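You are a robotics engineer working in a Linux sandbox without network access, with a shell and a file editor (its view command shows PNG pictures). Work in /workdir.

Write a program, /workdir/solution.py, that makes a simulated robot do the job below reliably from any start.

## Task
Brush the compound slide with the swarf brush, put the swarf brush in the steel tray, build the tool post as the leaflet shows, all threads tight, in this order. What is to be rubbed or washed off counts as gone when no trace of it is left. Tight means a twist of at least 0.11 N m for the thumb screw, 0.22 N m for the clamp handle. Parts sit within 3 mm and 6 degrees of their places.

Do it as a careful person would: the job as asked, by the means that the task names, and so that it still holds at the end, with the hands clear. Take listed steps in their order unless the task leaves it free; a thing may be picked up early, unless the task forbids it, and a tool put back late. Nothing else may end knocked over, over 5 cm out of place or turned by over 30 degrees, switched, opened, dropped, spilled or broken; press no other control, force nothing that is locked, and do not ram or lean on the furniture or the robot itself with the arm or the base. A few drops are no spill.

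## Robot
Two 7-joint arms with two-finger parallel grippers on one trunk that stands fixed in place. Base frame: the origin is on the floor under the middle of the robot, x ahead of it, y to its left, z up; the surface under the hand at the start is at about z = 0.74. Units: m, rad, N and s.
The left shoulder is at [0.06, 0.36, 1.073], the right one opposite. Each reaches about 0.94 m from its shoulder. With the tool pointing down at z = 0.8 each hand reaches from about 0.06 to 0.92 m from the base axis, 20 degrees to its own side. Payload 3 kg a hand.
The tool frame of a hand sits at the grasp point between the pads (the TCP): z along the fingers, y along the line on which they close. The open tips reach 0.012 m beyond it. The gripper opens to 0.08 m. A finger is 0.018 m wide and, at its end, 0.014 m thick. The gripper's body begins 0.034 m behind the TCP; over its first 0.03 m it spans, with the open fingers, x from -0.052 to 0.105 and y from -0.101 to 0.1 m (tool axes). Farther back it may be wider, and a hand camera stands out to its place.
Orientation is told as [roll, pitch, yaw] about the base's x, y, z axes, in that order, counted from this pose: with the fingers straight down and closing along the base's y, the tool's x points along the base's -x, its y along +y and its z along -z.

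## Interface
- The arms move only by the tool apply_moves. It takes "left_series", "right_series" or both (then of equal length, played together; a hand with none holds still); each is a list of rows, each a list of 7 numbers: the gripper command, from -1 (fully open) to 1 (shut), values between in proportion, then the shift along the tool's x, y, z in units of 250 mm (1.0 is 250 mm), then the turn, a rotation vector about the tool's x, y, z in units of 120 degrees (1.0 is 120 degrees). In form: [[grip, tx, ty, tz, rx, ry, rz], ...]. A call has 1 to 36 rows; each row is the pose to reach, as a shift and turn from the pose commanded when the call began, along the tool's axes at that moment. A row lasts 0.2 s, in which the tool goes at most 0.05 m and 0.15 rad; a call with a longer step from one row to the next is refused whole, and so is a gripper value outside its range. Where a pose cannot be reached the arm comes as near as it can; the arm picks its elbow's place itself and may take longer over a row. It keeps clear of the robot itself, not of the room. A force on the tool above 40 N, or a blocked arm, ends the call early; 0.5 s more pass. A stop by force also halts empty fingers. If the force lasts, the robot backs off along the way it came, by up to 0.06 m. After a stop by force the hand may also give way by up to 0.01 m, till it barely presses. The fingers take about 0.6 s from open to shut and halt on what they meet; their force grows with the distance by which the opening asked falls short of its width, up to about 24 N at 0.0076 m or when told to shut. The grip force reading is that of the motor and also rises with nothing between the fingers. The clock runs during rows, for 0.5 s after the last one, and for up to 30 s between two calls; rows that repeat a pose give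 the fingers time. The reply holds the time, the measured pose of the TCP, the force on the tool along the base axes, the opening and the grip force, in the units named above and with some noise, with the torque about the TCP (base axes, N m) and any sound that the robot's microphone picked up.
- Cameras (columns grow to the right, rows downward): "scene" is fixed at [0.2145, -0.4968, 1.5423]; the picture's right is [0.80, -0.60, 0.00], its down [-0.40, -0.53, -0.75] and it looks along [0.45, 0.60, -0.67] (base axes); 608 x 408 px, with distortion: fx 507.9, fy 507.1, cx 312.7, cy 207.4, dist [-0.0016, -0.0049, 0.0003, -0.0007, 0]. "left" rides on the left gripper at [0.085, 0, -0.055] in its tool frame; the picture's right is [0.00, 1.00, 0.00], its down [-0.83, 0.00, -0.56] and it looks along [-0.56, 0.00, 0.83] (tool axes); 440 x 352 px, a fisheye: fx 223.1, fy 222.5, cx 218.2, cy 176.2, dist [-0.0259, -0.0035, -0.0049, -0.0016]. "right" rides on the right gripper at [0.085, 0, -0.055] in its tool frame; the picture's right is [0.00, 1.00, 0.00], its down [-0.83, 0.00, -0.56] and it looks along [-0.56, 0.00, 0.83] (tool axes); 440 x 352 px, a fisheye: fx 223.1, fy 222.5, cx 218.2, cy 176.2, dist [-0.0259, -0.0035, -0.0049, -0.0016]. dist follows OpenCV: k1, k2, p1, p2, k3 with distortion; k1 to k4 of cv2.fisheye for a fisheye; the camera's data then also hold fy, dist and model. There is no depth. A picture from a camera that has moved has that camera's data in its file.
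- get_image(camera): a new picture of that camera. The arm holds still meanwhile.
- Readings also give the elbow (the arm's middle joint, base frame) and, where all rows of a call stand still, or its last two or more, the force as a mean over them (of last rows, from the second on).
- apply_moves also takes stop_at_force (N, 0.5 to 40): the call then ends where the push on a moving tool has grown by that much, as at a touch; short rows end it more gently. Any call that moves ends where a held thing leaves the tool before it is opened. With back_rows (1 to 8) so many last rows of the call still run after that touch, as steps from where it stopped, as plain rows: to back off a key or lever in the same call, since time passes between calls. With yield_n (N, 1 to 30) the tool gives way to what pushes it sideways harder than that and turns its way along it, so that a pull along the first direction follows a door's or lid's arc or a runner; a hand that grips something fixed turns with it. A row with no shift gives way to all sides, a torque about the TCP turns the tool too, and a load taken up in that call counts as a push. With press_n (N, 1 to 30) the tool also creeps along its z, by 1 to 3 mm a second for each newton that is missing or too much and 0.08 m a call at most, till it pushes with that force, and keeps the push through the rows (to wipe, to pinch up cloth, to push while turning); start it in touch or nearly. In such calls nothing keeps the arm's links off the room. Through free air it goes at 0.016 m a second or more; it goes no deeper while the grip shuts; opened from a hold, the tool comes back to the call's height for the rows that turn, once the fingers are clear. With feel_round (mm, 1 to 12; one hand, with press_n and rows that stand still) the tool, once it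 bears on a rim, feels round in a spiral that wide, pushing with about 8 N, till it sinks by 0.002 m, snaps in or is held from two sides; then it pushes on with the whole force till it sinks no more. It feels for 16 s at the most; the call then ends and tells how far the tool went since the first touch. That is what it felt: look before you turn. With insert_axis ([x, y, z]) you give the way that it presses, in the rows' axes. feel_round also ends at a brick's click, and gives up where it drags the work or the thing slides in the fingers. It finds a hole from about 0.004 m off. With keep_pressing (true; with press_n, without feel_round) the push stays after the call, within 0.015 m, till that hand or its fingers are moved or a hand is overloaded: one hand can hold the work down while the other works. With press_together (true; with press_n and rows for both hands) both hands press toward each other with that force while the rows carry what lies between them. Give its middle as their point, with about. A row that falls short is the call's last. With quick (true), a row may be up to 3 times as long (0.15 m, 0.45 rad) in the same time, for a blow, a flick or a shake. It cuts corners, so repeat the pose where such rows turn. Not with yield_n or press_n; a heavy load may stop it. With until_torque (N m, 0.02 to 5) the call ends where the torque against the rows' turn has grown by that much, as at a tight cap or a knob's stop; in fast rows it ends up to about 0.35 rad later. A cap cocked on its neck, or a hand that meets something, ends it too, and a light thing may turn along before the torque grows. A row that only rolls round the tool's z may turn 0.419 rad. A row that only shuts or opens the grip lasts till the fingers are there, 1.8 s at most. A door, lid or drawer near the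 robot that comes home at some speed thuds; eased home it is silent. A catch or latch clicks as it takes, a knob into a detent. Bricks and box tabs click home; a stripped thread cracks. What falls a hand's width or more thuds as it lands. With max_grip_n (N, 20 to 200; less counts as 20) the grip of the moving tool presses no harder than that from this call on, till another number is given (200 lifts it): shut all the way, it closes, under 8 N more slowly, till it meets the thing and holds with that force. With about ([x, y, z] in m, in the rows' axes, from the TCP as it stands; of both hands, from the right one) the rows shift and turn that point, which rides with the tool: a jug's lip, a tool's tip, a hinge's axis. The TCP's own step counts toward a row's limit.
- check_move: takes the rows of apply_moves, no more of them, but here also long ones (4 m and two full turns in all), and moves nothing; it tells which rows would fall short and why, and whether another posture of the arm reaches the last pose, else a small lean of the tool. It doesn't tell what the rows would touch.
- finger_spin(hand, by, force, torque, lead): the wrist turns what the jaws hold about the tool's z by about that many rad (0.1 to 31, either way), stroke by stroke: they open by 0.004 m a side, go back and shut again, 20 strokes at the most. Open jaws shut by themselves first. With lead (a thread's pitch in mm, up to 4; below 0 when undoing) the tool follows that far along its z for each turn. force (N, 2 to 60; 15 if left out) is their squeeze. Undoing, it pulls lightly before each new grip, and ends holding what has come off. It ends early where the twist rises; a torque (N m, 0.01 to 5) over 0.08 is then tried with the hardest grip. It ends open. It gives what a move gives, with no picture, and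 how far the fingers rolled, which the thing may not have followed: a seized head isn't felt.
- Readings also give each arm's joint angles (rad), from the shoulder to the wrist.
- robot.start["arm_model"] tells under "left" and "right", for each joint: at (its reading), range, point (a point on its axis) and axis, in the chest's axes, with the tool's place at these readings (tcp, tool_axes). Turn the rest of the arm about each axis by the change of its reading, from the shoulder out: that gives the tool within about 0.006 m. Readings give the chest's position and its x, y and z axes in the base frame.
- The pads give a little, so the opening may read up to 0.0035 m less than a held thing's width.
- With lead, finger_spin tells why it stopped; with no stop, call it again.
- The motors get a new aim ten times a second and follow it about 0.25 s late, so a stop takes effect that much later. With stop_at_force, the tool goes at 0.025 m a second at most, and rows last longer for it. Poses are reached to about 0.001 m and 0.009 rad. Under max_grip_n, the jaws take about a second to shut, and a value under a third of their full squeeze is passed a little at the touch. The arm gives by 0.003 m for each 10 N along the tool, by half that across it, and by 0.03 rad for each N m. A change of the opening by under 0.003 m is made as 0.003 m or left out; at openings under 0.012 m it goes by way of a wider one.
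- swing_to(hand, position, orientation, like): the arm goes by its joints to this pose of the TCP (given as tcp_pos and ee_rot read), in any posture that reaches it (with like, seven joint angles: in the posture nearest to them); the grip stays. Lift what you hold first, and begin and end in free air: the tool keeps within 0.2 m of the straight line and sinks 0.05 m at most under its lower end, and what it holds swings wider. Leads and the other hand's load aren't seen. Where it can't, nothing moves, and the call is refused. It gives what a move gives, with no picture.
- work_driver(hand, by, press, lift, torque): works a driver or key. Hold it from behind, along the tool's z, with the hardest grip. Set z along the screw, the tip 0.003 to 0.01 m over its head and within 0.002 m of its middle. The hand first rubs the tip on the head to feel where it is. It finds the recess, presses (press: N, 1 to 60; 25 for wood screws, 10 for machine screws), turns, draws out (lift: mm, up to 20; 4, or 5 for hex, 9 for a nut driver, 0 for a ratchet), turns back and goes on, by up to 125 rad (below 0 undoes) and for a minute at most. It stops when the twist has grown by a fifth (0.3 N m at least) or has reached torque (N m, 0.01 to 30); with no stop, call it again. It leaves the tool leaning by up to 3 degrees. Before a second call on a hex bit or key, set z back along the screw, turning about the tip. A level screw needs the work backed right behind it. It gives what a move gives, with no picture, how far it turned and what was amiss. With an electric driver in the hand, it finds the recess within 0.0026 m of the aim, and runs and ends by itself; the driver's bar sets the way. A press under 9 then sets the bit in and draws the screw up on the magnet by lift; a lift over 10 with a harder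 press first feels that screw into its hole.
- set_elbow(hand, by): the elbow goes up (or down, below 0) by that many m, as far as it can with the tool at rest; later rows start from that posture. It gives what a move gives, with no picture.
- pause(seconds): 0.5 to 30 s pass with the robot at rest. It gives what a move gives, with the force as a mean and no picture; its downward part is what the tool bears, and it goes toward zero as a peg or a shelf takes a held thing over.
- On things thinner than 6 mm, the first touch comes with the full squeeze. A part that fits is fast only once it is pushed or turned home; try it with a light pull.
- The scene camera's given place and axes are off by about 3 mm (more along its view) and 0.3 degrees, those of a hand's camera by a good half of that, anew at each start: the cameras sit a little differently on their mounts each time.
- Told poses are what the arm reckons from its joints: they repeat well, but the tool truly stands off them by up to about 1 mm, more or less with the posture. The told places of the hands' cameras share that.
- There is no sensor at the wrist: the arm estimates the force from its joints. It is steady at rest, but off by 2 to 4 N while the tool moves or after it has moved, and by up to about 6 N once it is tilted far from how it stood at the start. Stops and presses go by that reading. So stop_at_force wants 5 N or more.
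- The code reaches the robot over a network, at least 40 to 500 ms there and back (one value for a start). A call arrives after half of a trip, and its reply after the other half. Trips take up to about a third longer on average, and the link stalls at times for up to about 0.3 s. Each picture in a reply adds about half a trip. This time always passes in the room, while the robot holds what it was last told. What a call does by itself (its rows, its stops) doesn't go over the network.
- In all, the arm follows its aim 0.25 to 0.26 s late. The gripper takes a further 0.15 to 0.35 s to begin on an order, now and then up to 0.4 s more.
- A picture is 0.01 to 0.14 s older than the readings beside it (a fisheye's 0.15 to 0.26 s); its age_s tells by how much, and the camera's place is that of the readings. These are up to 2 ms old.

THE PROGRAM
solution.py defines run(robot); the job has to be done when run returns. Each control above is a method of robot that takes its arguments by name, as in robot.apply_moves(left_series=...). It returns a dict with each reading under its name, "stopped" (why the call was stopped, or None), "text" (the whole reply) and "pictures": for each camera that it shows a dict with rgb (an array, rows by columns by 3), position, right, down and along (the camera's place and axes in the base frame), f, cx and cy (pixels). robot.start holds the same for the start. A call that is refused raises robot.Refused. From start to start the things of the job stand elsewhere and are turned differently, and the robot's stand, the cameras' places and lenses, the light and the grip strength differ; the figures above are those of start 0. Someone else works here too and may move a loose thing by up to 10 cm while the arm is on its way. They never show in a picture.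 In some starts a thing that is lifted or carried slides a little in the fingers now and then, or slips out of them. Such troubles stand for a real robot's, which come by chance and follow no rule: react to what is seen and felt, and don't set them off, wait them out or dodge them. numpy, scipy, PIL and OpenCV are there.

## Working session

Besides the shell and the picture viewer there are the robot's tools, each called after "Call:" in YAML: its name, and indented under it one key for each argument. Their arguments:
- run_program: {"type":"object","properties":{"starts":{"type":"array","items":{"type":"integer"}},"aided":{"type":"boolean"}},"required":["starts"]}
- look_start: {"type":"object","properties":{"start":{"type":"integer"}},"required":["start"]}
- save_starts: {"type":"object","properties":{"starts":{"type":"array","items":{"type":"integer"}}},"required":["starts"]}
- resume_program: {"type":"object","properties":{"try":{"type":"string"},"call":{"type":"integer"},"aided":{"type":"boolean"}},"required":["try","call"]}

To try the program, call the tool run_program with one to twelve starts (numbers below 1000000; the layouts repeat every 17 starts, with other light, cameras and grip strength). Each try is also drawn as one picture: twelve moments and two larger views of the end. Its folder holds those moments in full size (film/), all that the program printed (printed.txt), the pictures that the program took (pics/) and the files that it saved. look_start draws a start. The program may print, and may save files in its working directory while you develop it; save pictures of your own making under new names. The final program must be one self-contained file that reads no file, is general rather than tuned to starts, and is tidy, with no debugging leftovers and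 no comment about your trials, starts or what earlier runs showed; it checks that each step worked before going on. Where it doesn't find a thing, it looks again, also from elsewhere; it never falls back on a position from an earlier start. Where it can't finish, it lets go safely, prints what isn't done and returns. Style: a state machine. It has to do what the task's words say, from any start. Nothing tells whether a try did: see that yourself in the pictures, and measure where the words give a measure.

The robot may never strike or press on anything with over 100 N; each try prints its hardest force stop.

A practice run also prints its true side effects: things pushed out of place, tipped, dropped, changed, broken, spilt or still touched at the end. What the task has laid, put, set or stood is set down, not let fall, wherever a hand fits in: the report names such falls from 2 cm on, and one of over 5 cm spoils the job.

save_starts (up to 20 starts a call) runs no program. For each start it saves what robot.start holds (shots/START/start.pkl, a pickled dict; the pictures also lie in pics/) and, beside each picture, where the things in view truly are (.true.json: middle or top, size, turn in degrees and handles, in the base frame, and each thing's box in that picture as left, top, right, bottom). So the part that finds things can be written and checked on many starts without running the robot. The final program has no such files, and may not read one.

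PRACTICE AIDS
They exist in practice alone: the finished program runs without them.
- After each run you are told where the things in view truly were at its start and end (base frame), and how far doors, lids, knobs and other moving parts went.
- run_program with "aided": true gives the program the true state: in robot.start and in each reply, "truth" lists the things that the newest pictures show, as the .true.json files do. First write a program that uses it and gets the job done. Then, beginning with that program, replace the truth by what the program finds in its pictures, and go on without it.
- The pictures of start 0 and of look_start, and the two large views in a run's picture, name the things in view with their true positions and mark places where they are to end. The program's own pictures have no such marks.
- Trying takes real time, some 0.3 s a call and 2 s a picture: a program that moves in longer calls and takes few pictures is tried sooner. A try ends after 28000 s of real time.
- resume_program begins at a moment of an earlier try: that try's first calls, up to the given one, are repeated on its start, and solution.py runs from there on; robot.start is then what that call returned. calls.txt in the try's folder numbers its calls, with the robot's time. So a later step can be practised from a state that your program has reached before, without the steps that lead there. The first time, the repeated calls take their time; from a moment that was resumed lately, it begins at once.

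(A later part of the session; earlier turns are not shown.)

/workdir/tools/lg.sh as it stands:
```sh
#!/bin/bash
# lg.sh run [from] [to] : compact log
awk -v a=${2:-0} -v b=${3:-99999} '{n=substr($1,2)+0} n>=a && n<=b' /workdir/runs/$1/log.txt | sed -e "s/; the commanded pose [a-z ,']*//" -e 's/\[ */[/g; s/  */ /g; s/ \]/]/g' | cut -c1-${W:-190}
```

```bash
cd /workdir; cat src/h*
```

```text
# ---------------------------------------------------------------- choosing grasps and ways

@dataclass
class Pinch:
    """Two opposite faces to hold a thing by, along the y of this pose; half is their size along x and z."""
    pose: np.ndarray
    width: float
    half: tuple
    cost: float = 0.0


TOOL_PINCHES = [Pinch(shift(x), 12, (7, 6)) for x in (-44, 0, 43)]
PINCHES = {
    BRUSH: [Pinch(shift(-28), 17.8, (12, 4.5)), Pinch(shift(-56), 17.8, (6, 4.5), 2), Pinch(shift(-84), 20, (6, 4.5), 3),
            Pinch(shift(30), 38, (10, 6.5), 4)],
    PIN: [Pinch(shift(), 8, (0, 10)), Pinch(turn('x', 90), 21, (3, 3), 3)],
    SLEEVE: [Pinch(shift(), 20, (0, 20)), Pinch(turn('x', 90), 42, (9, 9), 3)],
    TURRET: [Pinch(shift(z=14), 58, (28, 7))],
    RED_TOOL: TOOL_PINCHES,
    BLUE_TOOL: TOOL_PINCHES,
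    SCREW: [Pinch(shift(), 18, (0, 5.5)), Pinch(shift(z=-19), 7.5, (0, 12), 3),
            Pinch(shift(-6.3) @ turn('y', -90) @ turn('z', 90), 12, (3.5, 2.4), 3),
            Pinch(shift(z=-35.5) @ turn('y', -80.2) @ shift(20.5) @ turn('z', 90), 44, (2.5, 3), 6)],
    WASHER: [Pinch(shift(), 26, (1, 2))],
    COLLAR: [Pinch(shift(), 24, (0, 7)), Pinch(turn('x', 90), 14, (9, 9), 3)],
    HANDLE: [Pinch(turn('z', angle), 28, (0, 17), abs(angle) / 150) for angle in (0, 35, -35, 65, -65, 78, -78, 90)]
    + [Pinch(turn('x', 90), 36, (10, 10), 3)],
    LEVER: [Pinch(shift(*HANDLE_BALL) @ turn('z', angle), 26, (3, 3), abs(angle) / 15) for angle in (0, 15, -15, 28, -28)],
}
SLANTS = (5, 12, 20, 30, 37, 45, 52, 60, 75, 90, 105, 120, 135, 150, 165)
DEPTHS = (0, 3, 5.5, 7.5, 9, 10.5, 12, 13.5, 15, 16.5)
SPINS = np.array([turn('z', -angle) for angle in range(0, 360, 15)])
DOWN = turn('y', 180)
# The width to appraise shut fingers with, which leaves them no room to open, and how many poses go at a time.
SHUT, BATCH = -5, 1200


@dataclass
class Grasps:
    """Poses of the hand in a thing's frame, the widths that it meets there, and how poor each hold is."""
    poses: np.ndarray
    widths: np.ndarray
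    costs: np.ndarray


def pinch_poses(kind, pinch, awkward):
    """Poses of the hand in the pinch's frame, in one stack for each way that it may point."""
    along = pinch.pose[2, 2] > 0.5
    slants = [0] + [side * slant for slant in SLANTS for side in (-1, 1) if slant <= 90 or kind is SCREW and along]
    rolls = (0,) if kind.repeat <= 180 and along else (0, 180)
    anchors = np.array([shift(z=z) for z in ticks(pinch.half[1], 9)])
    asides, depths = ((-6, -3, 0, 3, 6), DEPTHS) if awkward else ((0,), DEPTHS[:7])
    offsets = np.array([shift(aside, 0, -depth) for aside in asides for depth in depths])
    return [np.concatenate(anchors[:, None] @ turn('y', 180 - slant) @ turn('z', roll) @ offsets)
            for slant in slants for roll in rolls]


def pinch_grasps(kind, pinch, poses):
    """Those of the poses at which the pads get a hold and the hand is clear of the thing, with widths and costs."""
    patch = np.array([(x, 0, z) for x in ticks(pinch.half[0], 1.5) for z in ticks(pinch.half[1], 0.5)])
    on_pad = apply(inv(poses), patch)[..., ::2] - PAD_MIDDLE
    touching = (np.abs(on_pad) < PAD_HALF - 0.8).all(2)[..., None]
    middle = (on_pad * touching).sum(1) / (touching.sum(1) + 1e-9)
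    extent = np.sqrt(12 * ((on_pad - middle[:, None]) ** 2 * touching).sum((1, 2)) / (touching.sum((1, 2)) + 1e-9))
    costs = pinch.cost + 3 * np.maximum(1 - extent / 10, 0) + 0.5 * (norm(middle) / 8) ** 2
    least, firm = {WASHER: (1.9, 2), PIN: (2.9, 3)}.get(kind, (2.9, 6))
    costs += np.maximum(firm - extent, 0)
    poses, costs = pinch.pose @ poses[extent > least], costs[extent > least]
    points = apply(inv(poses), kind.skin[0][thinned(len(kind.skin[0]), 300)])
    points = np.concatenate([points, points + 14 * UP], 1)
    clear = np.min([shape.distance(points).min(1) for shape in hand_kind(pinch.width + 5).shapes], 0) > 1
    return poses[clear], np.full(clear.sum(), float(pinch.width)), costs[clear]


@cache
def grasps_of(kind, awkward=False):
    """The usual holds on a kind of thing, or a choice that also has those with just an edge of the pads."""
    stacks = [pinch_grasps(kind, pinch, poses) for pinch in PINCHES[kind] for poses in pinch_poses(kind, pinch, awkward)]
    columns = [np.concatenate(parts) for parts in zip(*stacks)]
    kept = np.sort(np.random.default_rng(0).permutation(len(columns[0]))[:5000])
    return Grasps(*(column[kept] for column in columns))


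def symmetries(kind):
    """The turns that leave a thing as it is."""
    spins = SPINS[::int(kind.repeat // 15) or 1]
    return np.concatenate([spins, spins @ turn('x', 180)]) if kind in REVERSIBLE else spins


def alike(kind, poses):
    """For each pair of poses: whether a thing lies the same way in both."""
    axes = poses[:, :3, 2] if kind.repeat == 0 else poses[:, :3, :3].reshape(-1, 9)
    return norm(axes[:, None] - axes) < 0.01


@dataclass(eq=False)
class Place:
    """Poses in another thing's frame, all as good as each other, where a thing is or may go.

    The hand has to fit in at the shifts in reaches as well. The thing comes down shifted aside, and may catch at
    the heights in catches; where it is keyed, it takes a turn to get past the last of them. Where it is threaded,
    the hand should be able to turn on through the following poses. A bare place takes a thing however it is
    held. Then is where the thing goes next, with the same hold if that can be.
    """
    anchor: Thing
    poses: np.ndarray
    catches: tuple = ()
    reaches: tuple = ()
    aside: tuple = (0, 0, 0)
    keyed: bool = False
    threaded: bool = False
    bare: bool = False
    then: 'Place' = None


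def room_for(points, terrain, margins, gaps):
    """For each set of points: the widest margin within which all tops stay the matching gap below them."""
    room, left = np.zeros(len(points)), np.arange(len(points))
    for margin, gap in zip(margins, gaps):
        left = left[(points[left, :, 2] - terrain.height(points[left], margin)).min(1) > gap]
        room[left] = margin
    return room


def appraise(hands, widths, terrain, arms):
    """For poses of the hand: their cost for each arm, the fingers' room, and the angle of each arm's last joint."""
    if len(hands) > BATCH:
        batches = [appraise(hands[i:i + BATCH], widths[i:i + BATCH], terrain, arms) for i in range(0, len(hands), BATCH)]
        return [np.concatenate(parts, -1) for parts in zip(*batches)]
    tilt, sideways = angle_between(hands[:, :3, 2], -UP), np.degrees(np.arcsin(np.abs(hands[:, 2, 1]).clip(0, 1)))
    cost = np.where((tilt < 68) & (sideways < 32), (tilt / 45) ** 2 + (sideways / 18) ** 2, np.inf)
    room = np.zeros(len(hands))
    for width in np.unique(widths):
        some = np.flatnonzero(np.isfinite(cost) & (widths == width))
        points = apply(hands[some], finger_points(width, width + 5))
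        room[some] = room_for(points, terrain, (1, 2, 4, 7), [-0.5] * 4)
        cost[some] += np.interp(room[some], (1, 2, 4, 7), (2.5, 1, 0.3, 0), left=np.inf)
        cost[some] += np.interp((points[..., 2] - terrain.height(points, 1)).min(1), (0, 1, 3), (1.5, 0.5, 0))
    some = np.flatnonzero(np.isfinite(cost))
    clear = room_for(apply(hands[some], BODY_POINTS), terrain, (2, 7), (2, 6))
    cost[some] += np.interp(clear, (2, 7), (1.5, 0), left=np.inf)
    some = np.flatnonzero(np.isfinite(cost))
    costs, rolls = np.full((len(arms), len(hands)), np.inf), np.zeros((len(arms), len(hands)))
    for i, arm in enumerate(arms if len(some) else []):
        joints, strain = arm.chain.solve(hands[some])
        clear = room_for(arm.chain.wrist_points(joints), terrain, [12], [5]) > 0
        costs[i, some], rolls[i, some] = np.where(clear, cost[some] + strain, np.inf), joints[:, 6]
    return costs, room, rolls


class Table:
    """The cost of having the hand at a place, by arm, grasp and pose of the place.

    With a skew the hand is turned off by that angle about the vertical, and closing it turns the thing after it.
    Where the thing may catch, the camera should look down on the place, or it cannot tell how far off that is.
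    """

    def __init__(self, place, grasps, terrain, arms, skew=0):
        self.hands = place.anchor.pose @ place.poses @ grasps.poses[:, None]
        self.hands[..., :3, :3] = turn('z', skew)[:3, :3] @ self.hands[..., :3, :3]
        shape = self.hands.shape[:2]
        widths, self.costs = np.repeat(grasps.widths + abs(skew) / 2, shape[1]), 0
        for reach in dict.fromkeys((*place.reaches, place.aside, (0, 0, 0))):
            hands = shift(*place.anchor.pose[:3, :3] @ reach) @ self.hands
            costs, room, rolls = appraise(hands.reshape(-1, 4, 4), widths, terrain, arms)
            self.costs = np.maximum(self.costs, costs.reshape(-1, *shape) + (abs(skew) / 12) ** 3)
        if place.catches:
            self.costs += np.interp((self.hands @ CAMERA.pose)[..., 2, 2], (-0.45, 0), (0, 1))
        self.openings = np.minimum(widths + 4 + room * 1.3, WIDE_OPEN).reshape(shape)
        self.rolls, self.runs = rolls.reshape(-1, *shape), np.zeros(self.costs.shape, int)
        if place.threaded:
            self.weigh_runs()

    def weigh_runs(self):
        """Count how many poses on the hand can turn from each, and favour the long runs."""
        going, worst = np.isfinite(self.costs), self.costs
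        for ahead in range(1, 13):
            later, jump = np.roll(self.costs, -ahead, 2), np.roll(self.rolls, -ahead, 2) - np.roll(self.rolls, 1 - ahead, 2)
            going = going & (later < self.costs + 1.6) & (np.abs(jump) < 1)
            self.runs, worst = self.runs + going, np.where(going, np.maximum(worst, later), worst)
        self.costs = np.where(self.runs > 1, worst + 12 / (self.runs + 1), np.inf)


def cheapest(costs):
    index = np.unravel_index(np.argmin(costs), costs.shape)
    return costs[index], index


@dataclass
class Pick:
    """The arm, the pose and the opening to come with; the thing's pose in the hand and its width afterwards.

    With a drag the thing is not gripped, but drawn along by that shift under the shut fingertips.
    """
    arm: Arm
    hand: np.ndarray
    opening: float = 0.0
    hold: np.ndarray = None
    width: float = None
    drag: np.ndarray = None


@dataclass
class Drop:
    """The place and its pose to put a thing at, and the opening to let go with.

    The hand may be stopped short of it by the lift, and can turn the thing on from there by the run.
    """
    route: 'Route'
    place: Place
    local: np.ndarray
    opening: float
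    lift: float
    run: float

    @property
    def pose(self):
        return self.place.anchor.pose @ self.local


class Route:
    """The ways for a thing to its goal, directly or by setting it down at stops and taking it anew."""
    HOP, GOOD_ENOUGH, CORNERED, DEAD_END = 3.0, 4.0, 22.0, 50.0
    LIFTS = (0, 2, 5, 10, 16)

    def __init__(self, kind, goal, stops, terrain, arms, doubt):
        self.kind, self.goal, self.stops, self.terrain, self.arms = kind, goal, stops, terrain, arms
        self.doubt = doubt
        self.consider(grasps_of(kind))

    def consider(self, grasps):
        self.grasps, self.flaws = grasps, grasps.costs + self.doubt(len(self.arms), len(grasps.costs))
        self.arrival = self.table(self.goal).costs.min(2)
        if self.goal.then:
            self.arrival += np.minimum(self.table(self.goal.then).costs.min(2), self.HOP)
        vars(self).pop('onward', None)

    def table(self, place):
        return Table(place, self.grasps, self.terrain, self.arms)

    @cached_property
    def onward(self):
        """The least cost to the goal by arm and grasp, and for each stop that of going on from each of its poses."""
        tables = {stop: self.table(stop).costs for stop in self.stops}
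        ahead, onward = self.arrival, {}
        for _ in range(3):
            for stop, costs in tables.items():
                leaving = (costs + (self.flaws + ahead)[..., None]).min((0, 1)) + self.HOP + 1.5 * stop.bare
                onward[stop] = np.where(alike(self.kind, stop.poses), leaving, np.inf).min(1)
            ahead = np.min([ahead] + [(costs + onward[stop]).min(2) for stop, costs in tables.items()], 0)
        return ahead, onward

    def pick(self, thing):
        """The best way, if there is any, to take the thing."""
        offers = []
        for skew in (0, 15, -15, 30, -30) if thing.kind.repeat == 0 else (0,):
            table = Table(Place(thing, symmetries(thing.kind)), self.grasps, self.terrain, self.arms, skew)
            costs = table.costs + self.flaws[..., None]
            for i, arm in enumerate(self.arms):
                costs[i] += 0.1 * np.abs(table.rolls[i] - arm.joints[6])
            cost, index = cheapest(costs + self.arrival[..., None])
            if not cost < costs.min() + self.GOOD_ENOUGH:
                cost, index = cheapest(costs + np.minimum(self.onward[0], self.DEAD_END)[..., None])
            offers.append((cost, index, table))
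            if np.isfinite(cost) and costs[index] < self.GOOD_ENOUGH:
                break
        cost, (arm, grasp, variant), table = min(offers, key=lambda offer: offer[0])
        cramped = cost > self.DEAD_END or table.costs[arm, grasp, variant] > self.GOOD_ENOUGH
        if cramped and self.grasps is grasps_of(self.kind):
            self.consider(grasps_of(self.kind, awkward=True))
            return self.pick(thing)
        cornered = table.costs[arm, grasp, variant] > self.CORNERED - 9 * self.doubt() or self.terrain.covers(thing)
        if cornered and (drag := self.drag(thing)):
            return drag
        if np.isinf(cost):
            return None
        trace('pick', thing.kind.name, self.arms[arm].side, 'cost', cost, 'at pick', table.costs[arm, grasp, variant], 'flaw', self.flaws[arm, grasp], 'arrival', self.arrival[arm, grasp], 'tilt', angle_between(table.hands[grasp, variant][:3, 2], -UP), 'grasp', self.grasps.poses[grasp][:3, 3], self.grasps.poses[grasp][:3, 2], self.grasps.widths[grasp], table.openings[grasp, variant])
        return Pick(self.arms[arm], table.hands[grasp, variant], table.openings[grasp, variant],
                    inv(self.grasps.poses[grasp]), self.grasps.widths[grasp])

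    def drag(self, thing):
        """The best way, if there is any, to draw a cornered thing toward where the board is bare."""
        points, upward = apply(thing.pose, thing.kind.skin[0]), unit(thing.kind.skin[1]) @ thing.pose[2, :3]
        tops = points[(upward > 0.65) & (points[:, 2] > Terrain(thing.place, [thing]).height(points, 3) - 2.5)]
        tips = np.array([DOWN @ turn('y', slant) @ shift(9 * np.sign(slant), aside, -12.2)
                         for slant in range(-60, 61, 15) for aside in (0, -4, 4, -8, 8)])
        ways, around = 32 * circle(1, 0.4), np.vstack([radius * circle(1, 0.4) for radius in (6, 14, 25, 40)])
        offers = []
        for top in tops[thinned(len(tops), 30)]:
            hands = np.concatenate(shift(*top) @ SPINS[:, None] @ tips)
            hands = hands[np.argsort(appraise(hands, np.full(len(hands), SHUT), self.terrain, self.arms)[0].min(0))[:100]]
            crowding = np.abs(self.terrain.height(top + ways[:, None] + around) - self.terrain.level).clip(0, 30).mean(1) / 2
            crowding += 2 * self.doubt(len(ways)) + 0.15 * (tops[:, 2].max() - top[2])
            for way in np.argsort(crowding)[:6]:
                passing = np.concatenate([shift(*ways[way] * share) @ hands for share in (0, 0.5, 1)])
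                costs = appraise(passing, np.full(len(passing), SHUT), self.terrain, self.arms)[0]
                cost, (arm, hand) = cheapest(costs.reshape(-1, 3, len(hands)).max(1) + crowding[way])
                offers.append((cost, Pick(self.arms[arm], shift(z=7) @ hands[hand], drag=ways[way])))
        cost, pick = min(offers, key=lambda offer: offer[0], default=(np.inf, None))
        trace('drag', cost, pick and (pick.arm.side, pick.hand[:3, 3].round(), pick.hand[:3, 2].round(2), pick.hand[:3, 1].round(2), pick.drag.round()))
        return pick if np.isfinite(cost) else None

    def drop(self, arm):
        """Where this arm, with the hold that it has, does best to put the thing."""
        grasp = Grasps(inv(arm.hold)[None], np.array([arm.width]), np.zeros(1))

        def offer(place, onward, lift):
            raised = replace(place, poses=shift(z=lift) @ place.poses)
            table = Table(raised, grasp, self.terrain, [arm])
            cost, index = cheapest(table.costs + onward + lift + 0.1 * np.abs(table.rolls - arm.joints[6]))
            return cost, Drop(self, place, place.poses[index[2]], table.openings[index[1:]], lift, 15 * table.runs[index])

        offers = [offer(self.goal, 0, lift) for lift in self.LIFTS[:2 if self.goal.catches else None] if arm.square]
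        if min((cost for cost, _ in offers), default=np.inf) > self.GOOD_ENOUGH + 2:
            offers += [offer(stop, np.minimum(onward, self.DEAD_END), lift) for stop, onward in self.onward[1].items()
                       for lift in self.LIFTS if arm.square or stop.bare]
        cost, drop = min(offers, key=lambda offer: offer[0], default=(np.inf, None))
        if np.isinf(cost):
            raise Setback(f'no place is found to put the {arm.load.kind.name}')
        trace('drop', 'goal' if drop.place is self.goal else 'stop', cost, drop.pose[:3, 3], 'tilt', angle_between((drop.pose @ inv(arm.hold))[:3, 2], -UP), 'run', drop.run, 'lift', drop.lift)
        return drop
```

```bash
cd /workdir; ls runs | tail -12; W=170 tools/lg.sh 044_start74 2150 2440 | head -150
```

```text
041_start62
041_start63
041_start64
041_start66
042_start59
042_start60
042_start62
042_start63
044_start59
044_start60
044_start63
044_start74
[2152 4797s] reached [0.08 -0.18 0.26]
[2153 4800s] grip clamp handle 27.4 [0.3 0.2 0.6]
[2154 4802s] stroke 0.6 75 75.31 force [-5.7 -1.1 3.] 
[2158 4808s] confirm compound slide 0.71 0.58 [-0.71 0.05 -0. 0. -0. 0.02]
[2158 4808s] truth compound slide err [0.9 0.9 0.1] tilt 0/0 yaw 34/-146.0 z 0.803 
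[2158 4808s] seat clamp handle 0.64 0.74 [0.17 0.15 -1.06 -0.37 0.03 -1.19]
[2158 4808s] truth clamp handle err [0.5 0. -0.1] tilt 0/0 yaw -133/-133.0 z 0.872 
[2158 4808s] turned 76.63 past -882.15
[2158 4808s] plan stroke left 1.6 tilt 20.16 run 135 opening 41.1 [0. 0. 4.25] 0.0
[2162 4822s] reached [0.2 0.65 0.33]
[2163 4824s] grip clamp handle 27.6 [-2.8 0.7 1.]
[2164 4828s] stroke 0.6 135 135.18 force [-1.5 -0.4 3.1] 
[2168 4833s] confirm compound slide 0.69 0.46 [0.35 -0.05 0. -0. 0. -0.27]
[2168 4833s] truth compound slide err [1.1 1.1 0.1] tilt 0/0 yaw 33/-146.0 z 0.803 
[2168 4833s] seat clamp handle 0.61 0.59 [-0.05 0.06 -1.11 -0.21 -0.09 -1.14]
[2168 4833s] truth clamp handle err [0.4 0.1 -0.7] tilt 0/0 yaw 91/92.0 z 0.872 
[2168 4833s] turned 136.24 past -745.9
[2168 4833s] plan stroke left 2.36 tilt 20.15 run 150 opening 41.1 [-0.84 0.59 7.07] 145.0
[2172 4847s] reached [0.21 0.23 0.41]
[2173 4850s] grip clamp handle 26.9 [-2.8 -0.1 0.6]
[2174 4854s] stroke 0.6 150 150.44 force [-4.1 3.7 2.2] 
[2178 4859s] confirm compound slide 0.71 0.47 [0.48 -0.32 -0. -0. -0. -0.05]
[2178 4859s] truth compound slide err [0.6 0.8 0.1] tilt 0/0 yaw 33/-146.0 z 0.803 
[2178 4859s] seat clamp handle 0.61 0.8 [0. 0.06 -1.27 -0.46 -0.1 -0.9]
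[2178 4859s] truth clamp handle err [-0.1 0.2 -0.3] tilt 0/0 yaw -60/-59.0 z 0.871 
[2178 4859s] turned 151.32 past -594.58
[2178 4859s] plan stroke left 3.47 tilt 30.06 run 60 opening 41.1 [-1.23 -0.86 6.85] -145.0
[2182 4871s] reached [-0.04 -0.18 -0.15]
[2183 4873s] grip clamp handle 27.3 [1.4 0.6 1.5]
[2184 4876s] stroke 0.6 60 60.05 force [-4. -2.8 1.5] 
[2188 4881s] confirm compound slide 0.68 0.37 [0.01 -0. 0. -0. 0. 0.08]
[2188 4881s] truth compound slide err [1.6 0.7 0.1] tilt 0/0 yaw 33/-146.0 z 0.803 
[2188 4881s] seat clamp handle 0.57 0.58 [-0.15 -0. -0.62 -0.44 0.1 2.93]
[2188 4881s] truth clamp handle err [1.3 -0.6 -0.5] tilt 0/0 yaw -117/-120.0 z 0.871 
[2188 4881s] turned 57.0 past -537.58
[2188 4881s] plan stroke left 2.39 tilt 20.14 run 150 opening 41.1 [0. 0. 4.25] 0.0
[2192 4895s] reached [0.58 0.14 -0.05]
[2193 4897s] grip clamp handle 27.6 [-4.2 0.6 0.5]
[2194 4901s] stroke 0.6 150 150.19 force [-4.7 0.4 3.6] 
[2197 4906s] elbow [-0.1 1.02 0.62 0.91 -0.2 1.2 -1.23] [0.2 0.95 0. 0.89 0.36 1.22 -1.43]
[2198 4907s] swung [0.19 0.95 0.02 0.89 0.34 1.22 -1.42] 0.64
[2200 4910s] confirm compound slide 0.69 0.46 [0.1 -0.04 -0. 0. -0. -0.28]
[2200 4910s] truth compound slide err [0.6 1. 0.1] tilt 0/0 yaw 33/-146.0 z 0.803 
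[2200 4910s] seat clamp handle 0.59 0.58 [-0.07 0.03 -1.21 -0.04 0.01 1.49]
[2200 4910s] truth clamp handle err [0.8 -0.3 -0.5] tilt 0/0 yaw 90/90.0 z 0.87 
[2200 4910s] turned 153.05 past -384.53
[2200 4910s] plan stroke left 2.6 tilt 30.15 run 150 opening 41.1 [-1.23 0.86 6.85] 145.0
[2204 4924s] reached [0.29 0.01 -0.14]
[2205 4926s] grip clamp handle 27.2 [-3.4 -0.1 1.8]
[2206 4930s] stroke 0.6 150 150.23 force [-0.2 -0.9 2.8] 
[2209 4935s] elbow [-0.11 1.11 0.62 0.76 -0.02 1.3 -1.48] [0.15 1.05 0. 0.74 0.54 1.36 -1.64]
[2210 4937s] swung [0.14 1.05 0.01 0.74 0.53 1.36 -1.64] 0.47
[2212 4939s] confirm compound slide 0.68 0.35 [0.52 -0.05 -0. 0. -0. -0.08]
[2212 4939s] truth compound slide err [1.1 1. 0.1] tilt 0/0 yaw 33/-147.0 z 0.803 
[2212 4939s] seat clamp handle 0.63 0.65 [-0.19 -0. -1.59 0.05 0.04 0.74]
[2212 4939s] truth clamp handle err [1.5 0. -0.7] tilt 0/0 yaw -60/-61.0 z 0.869 
[2212 4939s] turned 149.68 past -234.85
[2212 4939s] plan stroke left 3.28 tilt 12.06 run 60 opening 41.1 [-0.94 -0.66 9.63] -145.0
[2216 4951s] reached [0.04 0.24 -0.3]
[2217 4953s] grip clamp handle 26.8 [0.8 -0.4 2.6]
[2218 4955s] stroke 0.6 60 60.19 force [-6.7 -1.9 0.3] 
[2222 4960s] confirm compound slide 0.74 0.56 [-0.54 -0.44 -0. 0. -0. 0.24]
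[2222 4960s] truth compound slide err [0.7 0.3 0.1] tilt 0/0 yaw 33/-147.0 z 0.803 
[2222 4960s] seat clamp handle 0.64 0.62 [-0.11 0.03 -0.8 -0.4 0.37 -0.84]
[2222 4960s] truth clamp handle err [0.6 -0. -0.4] tilt 0/0 yaw -121/-121.0 z 0.869 
[2222 4960s] turned 60.98 past -173.87
[2222 4960s] plan stroke left 1.97 tilt 20.15 run 150 opening 41.1 [2.57 0. 2.8] 0.0
[2226 4974s] reached [0.21 -0.1 -0.01]
[2227 4976s] grip clamp handle 27.6 [-1.7 0.2 0.2]
[2228 4981s] stroke 0.6 150 150.13 force [-5.6 2.8 2.5] 
[2232 4986s] confirm compound slide 0.72 0.44 [0.43 -0.22 0. -0. 0. -0.29]
[2232 4986s] truth compound slide err [0.9 0.4 0.1] tilt 0/0 yaw 33/-147.0 z 0.803 
[2232 4986s] seat clamp handle 0.51 0.61 [-0.06 0.04 -1.18 -0.18 -0.2 0.22]
[2232 4986s] truth clamp handle err [0.6 0. -0.4] tilt 0/0 yaw 89/89.0 z 0.868 
[2232 4986s] turned 150.0 past -23.87
[2232 4986s] plan stroke left 2.96 tilt 20.15 run 150 opening 41.1 [-0.84 0.59 7.07] 145.0
[2236 5000s] reached [-0.08 0.04 0.13]
[2237 5002s] grip clamp handle 27.0 [-4.9 2.2 2.3]
[2238 5004s] stroke 0.6 23.87 23.93 force [1.2 0.2 2.2] 
[2242 5008s] confirm compound slide 0.65 0.45 [-0.14 0.22 -0. 0. -0. -0.11]
[2242 5008s] truth compound slide err [0.7 0.7 0.1] tilt 0/0 yaw 33/-147.0 z 0.803 
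[2242 5008s] seat clamp handle 0.57 0.25 [-0.18 0.12 -0.55 -0.01 -0.22 -3.38]
[2242 5008s] truth clamp handle err [1.3 -0.6 -0.4] tilt 0/0 yaw 62/65.0 z 0.868 
[2242 5008s] turned 27.21 past 3.34
[2242 5008s] REL 6 run_down past -3.0 carrier -147.0
[2242 5008s] ==== ALIGN tool turret real 7169s
[2249 5021s] confirm compound slide 0.68 0.67 [-0.39 -0.49 -0.01 0. -0.01 0.22]
[2249 5021s] truth compound slide err [0.4 -0. 0.1] tilt 0/0 yaw 33/-147.0 z 0.803 
[2249 5021s] seat tool turret 0.68 0.22 [1.22 -0.29 -0.96 -0.17 0.16 -6.05]
[2249 5021s] truth tool turret err [-0.1 -0.5 -1.] tilt 0/0 yaw 27/117.0 z 0.802 
[2249 5021s] plan stroke left inf tilt 36.84 run 0 opening 62.0 [4.51 0. 16.49] 180.0
[2249 5021s] plan stroke left 8.11 tilt 5.15 run 0 opening 23.3 [-0.92 0. 10.46] 180.0
[2249 5021s] plan stroke left 1.36 tilt 20.15 run 0 opening 27.2 [1.03 0. 2.82] 180.0
[2249 5021s] plan stroke left 10.16 tilt 12.02 run 0 opening 23.3 [-2.49 0. 11.74] 180.0
[2249 5021s] plan stroke left 0.12 tilt 12.1 run 0 opening 31.1 [-1.14 0. 5.38] 180.0
[2249 5021s] plan stroke left 0.12 tilt 12.1 run 0 opening 31.1 [-1.14 0. 5.38] 180.0
[2253 5032s] reached [0.32 -0. 0.04]
[2254 5034s] grip thumb screw 16.6 [-1.8 0.6 -0.2]
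[2256 5037s] lag [1.36 3.61 0.3 0. -0. -0.]
[2257 5039s] lag [-0.62 -2.43 -0.18 0. 0. 0.]
[2257 5039s] ==== ALIGN tool turret real 7205s
[2264 5050s] confirm compound slide 0.67 0.68 [0.1 -0.49 -0. 0. -0.01 -0.22]
[2264 5050s] truth compound slide err [0.4 -0.3 0.] tilt 0/0 yaw 33/-147.0 z 0.803 
[2264 5050s] seat tool turret 0.67 0.21 [0.92 0.08 -0.88 -0.08 0.11 -5.24]
[2264 5050s] truth tool turret err [-0.3 0.4 -1.] tilt 0/0 yaw 28/118.0 z 0.802 
[2264 5050s] plan stroke left inf tilt 36.83 run 0 opening 62.0 [4.51 0. 16.49] 180.0
[2264 5050s] plan stroke left inf tilt 5.17 run 0 opening 22.0 [-0.26 0. 2.99] 180.0
[2264 5050s] plan stroke left 1.25 tilt 20.17 run 0 opening 24.6 [-1.88 0. 5.17] 180.0
[2264 5050s] plan stroke left inf tilt 5.17 run 0 opening 22.0 [-0.26 0. 2.99] 180.0
[2264 5050s] plan stroke left 0.12 tilt 12.11 run 0 opening 31.1 [-1.14 0. 5.38] 180.0
[2264 5050s] plan stroke left 0.12 tilt 12.11 run 0 opening 31.1 [-1.14 0. 5.38] 180.0
[2268 5060s] reached [-0.11 -0.57 -0.17]
[2269 5062s] grip thumb screw 16.6 [0.6 0.4 1.4]
[2271 5066s] lag [1.04 3.62 -0.09 0. -0. 0.]
[2272 5068s] lag [-1.29 -2.76 -0.27 0. 0. 0.]
[2272 5068s] ==== ALIGN tool turret real 7242s
[2279 5078s] confirm compound slide 0.68 0.68 [-0.03 -0.03 -0. 0. -0.01 0.13]
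[2279 5078s] truth compound slide err [0.4 -0.4 0.] tilt 0/0 yaw 33/-147.0 z 0.803 
[2279 5078s] seat tool turret 0.67 0.2 [0.94 -0.03 -0.98 -0.06 0.3 -5.22]
[2279 5078s] truth tool turret err [-0.3 0.2 -1.1] tilt 0/0 yaw 28/118.0 z 0.802 
[2279 5078s] plan stroke left inf tilt 36.82 run 0 opening 62.0 [4.51 0. 16.49] 180.0
[2279 5078s] plan stroke left inf tilt 5.18 run 0 opening 22.0 [-0.26 0. 2.99] 180.0
[2279 5078s] plan stroke left 1.25 tilt 20.18 run 0 opening 24.6 [1.88 0. 5.17] 180.0
[2279 5078s] plan stroke left inf tilt 5.18 run 0 opening 22.0 [-0.26 0. 2.99] 180.0
[2279 5078s] plan stroke left 0.12 tilt 12.12 run 0 opening 31.1 [-1.14 0. 5.38] 180.0
[2279 5078s] plan stroke left 0.12 tilt 12.12 run 0 opening 31.1 [-1.14 0. 5.38] 180.0
[2283 5089s] reached [0.08 -0.04 -0.31]
[2284 5091s] grip thumb screw 16.6 [0.2 1.4 0.7]
[2286 5095s] lag [0.68 3.84 -0.68 -0. -0. 0.]
[2287 5097s] lag [-0.91 -3.14 0.73 0. 0. 0.]
[2287 5097s] ==== ALIGN tool turret real 7277s
[2294 5107s] confirm compound slide 0.67 0.67 [-0.08 -0.08 -0. 0. -0.01 0.01]
[2294 5107s] truth compound slide err [0.4 0.5 0.] tilt 0/0 yaw 33/-147.0 z 0.803 
[2294 5107s] seat tool turret 0.68 0.21 [1. -0.05 -1.05 -0.18 0.33 -5.4]
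[2294 5107s] truth tool turret err [-0.3 0.2 -1.1] tilt 0/0 yaw 28/118.0 z 0.802 
[2294 5107s] plan stroke left inf tilt 36.81 run 0 opening 62.0 [4.51 0. 16.49] 180.0
[2294 5107s] plan stroke left inf tilt 5.19 run 0 opening 22.0 [-0.26 0. 2.99] 180.0
[2294 5107s] plan stroke left 1.25 tilt 20.19 run 0 opening 24.6 [-1.88 0. 5.17] 180.0
[2294 5107s] plan stroke left inf tilt 5.19 run 0 opening 22.0 [-0.26 0. 2.99] 180.0
[2294 5107s] plan stroke left 0.12 tilt 12.12 run 0 opening 31.1 [-1.14 0. 5.38] 180.0
[2294 5107s] plan stroke left 0.12 tilt 12.12 run 0 opening 31.1 [-1.14 0. 5.38] 180.0
[2298 5118s] reached [0.41 0.41 0.04]
[2299 5120s] grip thumb screw 16.6 [1.1 3.3 1.]
[2301 5124s] lag [0.91 3.54 0.12 -0. -0. -0.]
[2302 5126s] lag [-0.72 -2.5 -0.15 0. 0. 0.]
[2302 5126s] ==== ALIGN tool turret real 7312s
[2309 5136s] confirm compound slide 0.68 0.68 [-0.09 -0.3 -0. 0. -0. 0.07]
[2309 5136s] truth compound slide err [0.3 0.1 0.] tilt 0/0 yaw 33/-147.0 z 0.803 
[2309 5136s] seat tool turret 0.68 0.21 [0.63 -0.05 -0.56 -0.28 0.19 -5.29]
[2309 5136s] truth tool turret err [0.2 -0.1 -0.7] tilt 0/0 yaw 28/118.0 z 0.802 
```

```bash
cd /workdir; cat tools/x_inject.py; cat tools/x_align.py; cat tools/x_tight.py; cat tools/build.py
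```

```text
def _ty(t):
    import re
    m = re.search(r'yaw \S+/(\S+)', _true(t)); return float(m[1]) if m and m[1] != 'None' else np.nan
_Y0 = {}
def _wrap(name):
    old = getattr(Job, name)
    def new(self):
        seat = self.step.seat; nxt = old(self)
        if seat.twist and _D['truth']:
            s, t = self.bench.fitted[seat], self.bench.the(seat.carrier); i = SEATS.index(seat) - 5; rel = _ty(s) - _ty(t)
            if name == 'fit': _Y0[i] = rel + 360 * self.turned[seat]
            trace('REL', i, name, 'past', (_Y0.get(i, np.nan) - rel + 180) % 360 - 180, 'carrier', _ty(t))
        return nxt
    setattr(Job, name, new)
for _n in ('fit', 'screw_in', 'tighten', 'run_down', 'clamp'): _wrap(_n)
_all_steps = all_steps
def all_steps():
    steps = _all_steps()
    steps.remove(next(s for s in steps if s.state is State.ALIGN and s.seat.kind is TURRET))
    return steps
_align, _misfit = Job.align, misfit
def _forced(self):
    global misfit
    last = [s for s in self.steps if s.state is State.ALIGN and s.seat.kind is RED_TOOL][-1]
    if self.step is last and not last.rounds: misfit = lambda *a: max(_misfit(*a), 0.9)
    try: return _align(self)
    finally: misfit = _misfit
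Job.align = _forced
# one made-up setback in most steps
_I = dict(job=None, step=None, mode=None, left=0, done=set(), on=False)
_enter = enter
def enter(job, state):
    _enter(job, state); _I['on'] = False; _I['mode'] = None
    step = job.step
    if step is None or step.state is not state or step in _I['done'] or state in (State.ALIGN, State.INSPECT): return
    if step.seat in SEATS[7:9] or step.seat is SEATS[4]: return
    offset = min(_STARTS, key=lambda s: abs(_STARTS[s] - job.robot.start['left_tcp_pos'][0]))
    modes = ('anchor', 'sits', 'reach', 'late') if state is State.FIT else ('anchor', 'late', 'anchor', 'reach') if step.seat is None else ('anchor', 'sits', 'reach', 'grip')
    _I['mode'] = modes[(job.steps.index(step) + offset) % 4]; _I['done'].add(step)
    _I['left'] = 3 if _I['mode'] == 'grip' or state is State.RUN_DOWN or state is State.BRUSH and _I['mode'] == 'anchor' else 1
def _due(mode):
    if _I['mode'] == mode and not _I['on']:
        _I['left'] -= 1; _I['on'] = _I['left'] == 0
        if _I['on']: trace('INJECT', mode)
    return _I['mode'] == mode and _I['on']
_confirm, _sits, _reach, _lower, _grip = confirm, Job.sits, Worker.reach, Worker.lower, Worker.grip_anew
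def confirm(bench, thing, views):
    return _confirm(bench, thing, views) and not ((thing.kind in (SLIDE, TRAY) or thing in bench.fitted.values()) and _due('anchor'))
Job.sits = lambda self, views: _sits(self, views) and not _due('sits')
def _reach2(self, *a):
    _reach(self, *a)
    if _due('reach'): raise Setback('injected reach')
def _lower2(self, arm, drop, insist):
    if drop.run and _due('late'): raise Setback('injected late')
    r = _lower(self, arm, drop, insist)
    if _due('late'): raise Setback('injected late')
    return r
def _grip2(*a, **k):
    _grip(*a, **k)
    if _due('grip'): raise Setback('injected grip')
Worker.reach, Worker.lower, Worker.grip_anew = _reach2, _lower2, staticmethod(_grip2)
_STARTS = {0: 0.4919, 1: 0.5951, 2: 0.5657, 3: 0.5044}
def _ty(t):
    import re
    m = re.search(r'yaw \S+/(\S+)', _true(t)); return float(m[1]) if m and m[1] != 'None' else np.nan
_Y0 = {}
def _wrap(name):
    old = getattr(Job, name)
    def new(self):
        seat = self.step.seat; nxt = old(self)
        if seat.twist and _D['truth']:
            s, t = self.bench.fitted[seat], self.bench.the(seat.carrier); i = SEATS.index(seat) - 5; rel = _ty(s) - _ty(t)
            if name == 'fit': _Y0[i] = rel + 360 * self.turned[seat]
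            trace('REL', i, name, 'past', (_Y0.get(i, np.nan) - rel + 180) % 360 - 180, 'carrier', _ty(t))
        return nxt
    setattr(Job, name, new)
for _n in ('fit', 'screw_in', 'tighten', 'run_down', 'clamp'): _wrap(_n)
_all_steps = all_steps
def all_steps():
    steps = _all_steps()
    steps.remove(next(s for s in steps if s.state is State.ALIGN and s.seat.kind is TURRET))
    return steps
_align, _misfit = Job.align, misfit
def _forced(self):
    global misfit
    last = [s for s in self.steps if s.state is State.ALIGN and s.seat.kind is RED_TOOL][-1]
    if self.step is last and not last.rounds: misfit = lambda *a: max(_misfit(*a), 0.9)
    try: return _align(self)
    finally: misfit = _misfit
Job.align = _forced
def _ty(t):
    import re
    m = re.search(r'yaw \S+/(\S+)', _true(t)); return float(m[1]) if m and m[1] != 'None' else np.nan
_Y0 = {}
def _wrap(name):
    old = getattr(Job, name)
    def new(self):
        seat = self.step.seat; nxt = old(self)
        if seat.twist and _D['truth']:
            s, t = self.bench.fitted[seat], self.bench.the(seat.carrier); i = SEATS.index(seat) - 5; rel = _ty(s) - _ty(t)
            if name == 'fit': _Y0[i] = rel + 360 * self.turned[seat]
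            trace('REL', i, name, 'past', (_Y0.get(i, np.nan) - rel + 180) % 360 - 180, 'carrier', _ty(t))
        return nxt
    setattr(Job, name, new)
for _n in ('fit', 'screw_in', 'tighten', 'run_down', 'clamp'): _wrap(_n)
"""build.py [final | <run folder> <call>]"""
import sys,glob,re
src=''.join(open(f).read() for f in sorted(glob.glob('/workdir/src/[a-y]_*.py')))
if sys.argv[1:2]==['final']:
    src=re.sub(r'(?m)^ *(trace|seen|offered|enter|swarfed)\(.*\n','',src)
else:
    res=f"'/workdir/runs/{sys.argv[1]}/state{int(sys.argv[2]):04d}.pkl'" if len(sys.argv)>2 and sys.argv[1]!='-' else 'None'
    src+=open('/workdir/tools/hooks.py').read()+f'RESUME={res}\n'+(open(sys.argv[3]).read() if len(sys.argv)>3 else '')
compile(src,'solution.py','exec'); open('/workdir/solution.py','w').write(src); print(len(src.split('\n')),'lines')
```

```bash
cd /workdir; W=170 tools/lg.sh 044_start74 2310 2440 | grep -v "plan stroke left \(inf\|0.1\|1.2\)" | head -120
```

```text
[2313 5147s] reached [0.07 -0.2 -0.55]
[2314 5149s] grip thumb screw 16.9 [1.8 1.4 2.]
[2316 5153s] lag [1.17 3.68 -0.33 0. -0. -0.]
[2317 5154s] ==== ALIGN tool turret real 7348s
[2324 5165s] confirm compound slide 0.67 0.68 [-0.03 -0.12 -0. 0. -0.01 0.17]
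[2324 5165s] truth compound slide err [0.4 -0.2 -0.] tilt 0/0 yaw 33/-147.0 z 0.803 
[2324 5165s] seat tool turret 0.69 0.2 [0.88 -0. -0.83 -0.32 0.25 -5.34]
[2324 5165s] truth tool turret err [0.4 -0.2 -0.9] tilt 0/0 yaw 28/118.0 z 0.802 
[2324 5165s] ==== CLAMP clamp handle real 7358s
[2324 5165s] plan stroke left 3.64 tilt 30.18 run 150 opening 39.1 [68.5 0. 28.6] 180.0
[2328 5178s] reached [0.19 0.11 -0.32]
[2331 5189s] lag [0.8 3.89 1.46 0. -0. 0.01]
[2331 5189s] lever True 53.27 twist 0.42 [-0.7 5.4 1.5] [0.5 -0.5 1.1]
[2333 5192s] lag [-0.61 -3.61 -0.36 0. -0. 0.]
[2335 5194s] seat clamp handle 0.25 0.04 [-0. 0.03 0.55 0.15 -0.2 0.96]
[2335 5194s] truth clamp handle err [-13.7 9.8 0.7] tilt 0/0 yaw 14/30.0 z 0.868 
[2340 5200s] seat clamp handle 0.24 0.04 [0.1 0.3 0.25 -0.17 0.22 -2.48]
[2340 5200s] truth clamp handle err [-12.7 5.6 0.1] tilt 0/0 yaw 6/30.0 z 0.868 
[2340 5200s] SETBACK the clamp handle does not sit in its place
[2340 5200s] ==== RECOVER clamp handle real 7412s
[2342 5205s] ==== SURVEY clamp handle real 7414s
[2369 5257s] elbow [-0.01 0.88 0.73 1.3 -0.81 0.99 -2.28] [0.48 0.74 0. 1.34 -0.17 0.84 -2.57]
[2370 5259s] swung [0.49 0.74 -0.01 1.33 -0.15 0.84 -2.57] 0.61
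[2374 5264s] confirm compound slide 0.34 0.14 [2.79 -0.6 0. 0. -0. -1.]
[2374 5264s] truth compound slide err [-7.4 6.1 -0.] tilt 0/0 yaw 32/-160.0 z 0.803 
[2374 5264s] seat clamp handle 0.59 0.13 [0.27 0.04 0.23 -0.05 0.35 -3.8]
[2374 5264s] truth clamp handle err [3.6 -21.4 0.] tilt 0/0 yaw -9/30.0 z 0.868 
[2374 5264s] confirm tray 0.66 0.58 [-0.06 -0.42 -0. 0. -0. 0.03]
[2374 5264s] truth tray 
[2374 5264s] confirm compound slide 0.68 0.3 [0.07 0.74 0. -0. 0.01 0.14]
[2374 5264s] truth compound slide err [0.2 1.3 0.3] tilt 0/0 yaw 20/-160.0 z 0.803 
[2374 5264s] confirm swarf brush 0.62 0.79 [-0.1 0.03 -0. -0. -0. 0.11]
[2374 5264s] truth swarf brush err [-0.9 -0.3 -0.1] tilt 0/0 yaw 0/0.0 z 0.766 
[2374 5264s] confirm tool turret 0.64 0.15 [-0.3 -0.69 -0. 0. 0. -0.25]
[2374 5264s] truth tool turret err [-0.7 0.4 -0.] tilt 0/0 yaw 14/104.0 z 0.802 
[2374 5264s] found 15 missing []
[2374 5264s] ==== CLAMP clamp handle real 7468s
[2374 5264s] plan stroke left 7.66 tilt 37.01 run 60 opening 39.1 [65.49 0. 31.99] 180.0
[2380 5290s] reached [0.67 0.08 0.39]
[2383 5301s] lever True 53.67 twist 0.01 [0.1 -0.4 2.1] [0. -0.6 1.9]
[2386 5305s] elbow [-0.16 1.18 0.92 0.94 -0.42 0.82 -0.75] [0.28 0.99 -0. 0.92 0.61 0.85 -1.13]
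[2387 5307s] swung [0.26 0.99 0.03 0.91 0.58 0.86 -1.12] 0.51
[2389 5309s] confirm compound slide 0.77 0.91 [1.06 0.78 -0. 0. -0. 0.15]
[2389 5309s] truth compound slide err [1.3 1.9 0.3] tilt 0/0 yaw 20/-160.0 z 0.803 
[2389 5309s] seat clamp handle 0.48 0.35 [-0.4 -0.2 -0.66 -0.07 0.11 -8.82]
[2389 5309s] truth clamp handle err [-0.2 1.9 -0.7] tilt 0/0 yaw 31/30.0 z 0.868 
[2389 5309s] turned -39.55 past -36.21
[2389 5309s] plan stroke left 4.94 tilt 37.01 run 105 opening 39.1 [65.49 0. 31.99] 180.0
[2393 5322s] reached [0.18 -0.15 0.12]
[2397 5338s] lever True 93.28 twist -0.03 [0.5 -0.5 1.] [1.6 -1.5 1.5]
[2401 5343s] confirm compound slide 0.26 0.69 [-0.16 -0.08 0. -0. 0. -0.05]
[2401 5343s] truth compound slide err [-10.8 5.9 0.3] tilt 0/0 yaw 20/174.0 z 0.803 
[2401 5343s] SETBACK the compound slide is no longer where it was
[2401 5343s] ==== RECOVER clamp handle real 7557s
[2403 5347s] ==== SURVEY clamp handle real 7560s
[2433 5404s] confirm compound slide 0.31 0.08 [1.9 -0.36 -0. 0. -0. -0.05]
[2433 5404s] truth compound slide err [-8.8 5.6 0.3] tilt 0/0 yaw 20/174.0 z 0.803 
[2433 5404s] seat clamp handle 0.56 0.41 [-0.05 -0.22 -0.28 0.12 -0.07 7.57]
[2433 5404s] truth clamp handle err [-27.2 -32.5 -0.2] tilt 0/0 yaw -80/1.0 z 0.868 
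[2433 5404s] confirm tray 0.66 0.57 [0.22 0.6 -0.01 0. -0. -0.05]
[2433 5404s] truth tray 
[2433 5404s] confirm compound slide 0.62 0.23 [-0.13 0.26 0. -0. 0. 0.13]
[2433 5404s] truth compound slide err [0.5 0.5 0.3] tilt 0/0 yaw -6/174.0 z 0.803 
[2433 5404s] confirm swarf brush 0.62 0.82 [0.43 0.08 -0.01 0. 0. -0.15]
[2433 5404s] truth swarf brush err [-0.5 -0.1 -0.1] tilt 0/0 yaw -0/0.0 z 0.766 
[2433 5404s] confirm tool turret 0.6 0.06 [0.11 -0.23 0.01 0. 0. -0.24]
[2433 5404s] truth tool turret err [-0.6 0.3 0.] tilt 0/0 yaw -12/79.0 z 0.802 
[2433 5404s] found 15 missing []
[2433 5404s] ==== CLAMP clamp handle real 7610s
[2433 5404s] plan stroke left 10.98 tilt 37.0 run 30 opening 39.1 [68.41 -0.85 28.4] -152.0
[2439 5429s] reached [-0.35 -0.41 -0.21]
```

```bash
cd /workdir; W=150 tools/lg.sh 044_start74 1900 2152 | grep -n "====\|INJECT\|SETBACK\|stroke \|turned\|pulled\|REL\|truth clamp\|sank" | grep -v "plan stroke" | tail -70
```

```text
6:[1906 4221s] sank stopped in row 18 [0.82 -0.19 0.7] [-0.5 0.1 1.9] 23.0
16:[1925 4283s] sank stopped in row 18 [0.02 -0.23 -0.19] [-1. -0.7 2.8] 23.0
17:[1927 4286s] SETBACK no hold is found to bring the spacing collar to its place
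18:[1927 4286s] ==== RECOVER spacing collar real 6170s
19:[1929 4289s] ==== SURVEY spacing collar real 6173s
25:[1959 4346s] truth clamp handle err [0.3 0.1 0.2] tilt 10/10 yaw 2/2.0 z 0.778 
33:[1959 4346s] ==== FIT spacing collar real 6222s
45:[1978 4394s] sank stopped in row 30 [0.16 0.57 -0.11] [-1.4 1.5 1.] 23.0
50:[1983 4399s] ==== FIT clamp handle real 6289s
53:[1990 4429s] truth clamp handle err [0.5 0.7 -0.] tilt 10/10 yaw 1/2.0 z 0.778 
56:[1994 4437s] INJECT reach
57:[1994 4437s] SETBACK injected reach
58:[1994 4437s] ==== RECOVER clamp handle real 6334s
59:[1996 4440s] ==== SURVEY clamp handle real 6337s
69:[2030 4505s] truth clamp handle err [0.5 0.2 0.2] tilt 10/10 yaw 2/2.0 z 0.778 
75:[2030 4505s] ==== FIT clamp handle real 6391s
78:[2039 4543s] truth clamp handle err [0.6 0.9 0.2] tilt 10/10 yaw 2/2.0 z 0.778 
84:[2047 4560s] truth clamp handle err [-0. 1.1 -0.5] tilt 0/1 yaw 64/64.0 z 0.893 
89:[2051 4568s] sank stopped in row 14 [0.19 -0.25 4.61] [1. 0.3 0.6] 26.9
92:[2053 4571s] truth clamp handle err [-0.9 0.9 2.3] tilt 0/5 yaw 63/63.0 z 0.89 
97:[2057 4579s] sank stopped in row 13 [0.33 -0.25 4.77] [-0.4 1.2 1.8] 26.9
108:[2068 4604s] sank stopped in row 8 ( [-0. -0.85 0.08] [4.2 -1.7 -0.8] 26.9
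109:[2069 4608s] stroke 0.6 120 119.84 force [6.9 -2.1 1.7] 
110:[2070 4610s] pulled True 5.0 [2.6 -2.5 -0.9]
114:[2076 4620s] truth clamp handle err [-1. 0.4 -0.3] tilt 0/0 yaw -55/-57.0 z 0.874 
115:[2076 4620s] REL 6 fit past 120.0 carrier -146.0
116:[2076 4620s] ==== RUN_DOWN clamp handle real 6602s
120:[2082 4636s] stroke 0.6 75 75.19 force [2.8 4.3 1.5] 
124:[2086 4642s] truth clamp handle err [1.2 -0.3 0.1] tilt 1/0 yaw -132/-132.0 z 0.874 
125:[2086 4642s] turned 76.17 past -1243.83
129:[2092 4662s] stroke 0.6 135 135.16 force [-5.5 1.7 3.3] 
133:[2096 4667s] truth clamp handle err [1. 0.4 -0.] tilt 0/0 yaw 92/93.0 z 0.873 
134:[2096 4667s] turned 136.55 past -1107.28
138:[2101 4684s] INJECT grip
139:[2101 4684s] SETBACK injected grip
140:[2101 4684s] ==== RECOVER clamp handle real 6696s
141:[2104 4688s] ==== SURVEY clamp handle real 6706s
145:[2134 4745s] truth clamp handle err [0.5 0.2 -0.5] tilt 0/0 yaw 92/92.0 z 0.873 
155:[2134 4745s] ==== RUN_DOWN clamp handle real 6755s
159:[2142 4775s] stroke 0.6 150 149.94 force [-5.2 2.5 3.] 
165:[2148 4785s] truth clamp handle err [1.7 0.7 -0.8] tilt 0/0 yaw -56/-57.0 z 0.873 
166:[2148 4785s] turned 148.5 past -958.77
```

```bash
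cd /workdir; ls runs | grep -E "start(6|23|40|57|74)$"; ls runs/036_start74 | head; W=150 tools/lg.sh 036_start74 | grep  "====.*handle\|SETBACK\|stroke \|turned\|pulled\|REL\|lever" | grep -v "plan stroke" | tail -40
```

```text
018_start23
032_start40
033_start57
034_start57
036_start74
044_start74
calls.txt
film
film.png
log.txt
pics
printed.txt
solution.py
state0000.pkl
state0031.pkl
state0052.pkl
[842 1946s] REL 2 tighten past 33.0 carrier 119.0
[854 1990s] stroke 0.11 75 0.91 torque [0.07 -0.28 -0.26] force [-2.8 0.1 1.6] STOP
[858 1996s] REL 3 tighten past 37.0 carrier 119.0
[962 2213s] SETBACK the thrust washer does not find its way in
[1106 2518s] SETBACK the thrust washer does not find its way in
[1167 2643s] SETBACK the thrust washer is not between the fingers as meant
[1266 2846s] SETBACK the left arm was held up: stopped in row 7 (left hand): the held thing left the tool
[1320 2960s] SETBACK the left arm was held up: stopped in row 7 (left hand): the held thing left the tool
[1379 3114s] ==== FIT clamp handle real 5322s
[1397 3169s] SETBACK the left arm was held up: stopped in row 2 (left hand): the held thing left the tool
[1397 3169s] ==== RECOVER clamp handle real 5396s
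[1399 3173s] ==== SURVEY clamp handle real 5399s
[1435 3241s] ==== FIT clamp handle real 5457s
[1435 3241s] SETBACK no way is found to take the clamp handle
[1435 3241s] ==== RECOVER clamp handle real 5520s
[1437 3274s] ==== SURVEY clamp handle real 5539s
[1468 3334s] ==== FIT clamp handle real 5603s
[1468 3334s] SETBACK no clamp handle is found
[1468 3334s] ==== RECOVER clamp handle real 5603s
[1470 3356s] ==== SURVEY clamp handle real 5615s
[1501 3415s] ==== FIT clamp handle real 5668s
[1501 3415s] SETBACK no way is found to take the clamp handle
[1501 3415s] ==== RECOVER clamp handle real 5718s
[1503 3449s] ==== SURVEY clamp handle real 5739s
[1536 3512s] ==== FIT clamp handle real 5807s
[1536 3512s] SETBACK no way is found to take the clamp handle
[1536 3512s] ==== RECOVER clamp handle real 5857s
[1538 3546s] ==== SURVEY clamp handle real 5878s
[1571 3609s] ==== FIT clamp handle real 5936s
[1571 3609s] SETBACK no way is found to take the clamp handle
[1571 3609s] ==== RECOVER clamp handle real 5984s
[1573 3643s] ==== SURVEY clamp handle real 6004s
[1604 3702s] ==== FIT clamp handle real 6053s
[1604 3702s] SETBACK no way is found to take the clamp handle
[1604 3702s] ==== RECOVER clamp handle real 6100s
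[1606 3736s] ==== SURVEY clamp handle real 6120s
[1639 3799s] ==== FIT clamp handle real 6175s
[1639 3799s] SETBACK no way is found to take the clamp handle
[1639 3799s] ==== RECOVER clamp handle real 6220s
[1641 3832s] ==== FINISH clamp handle real 6240s
```

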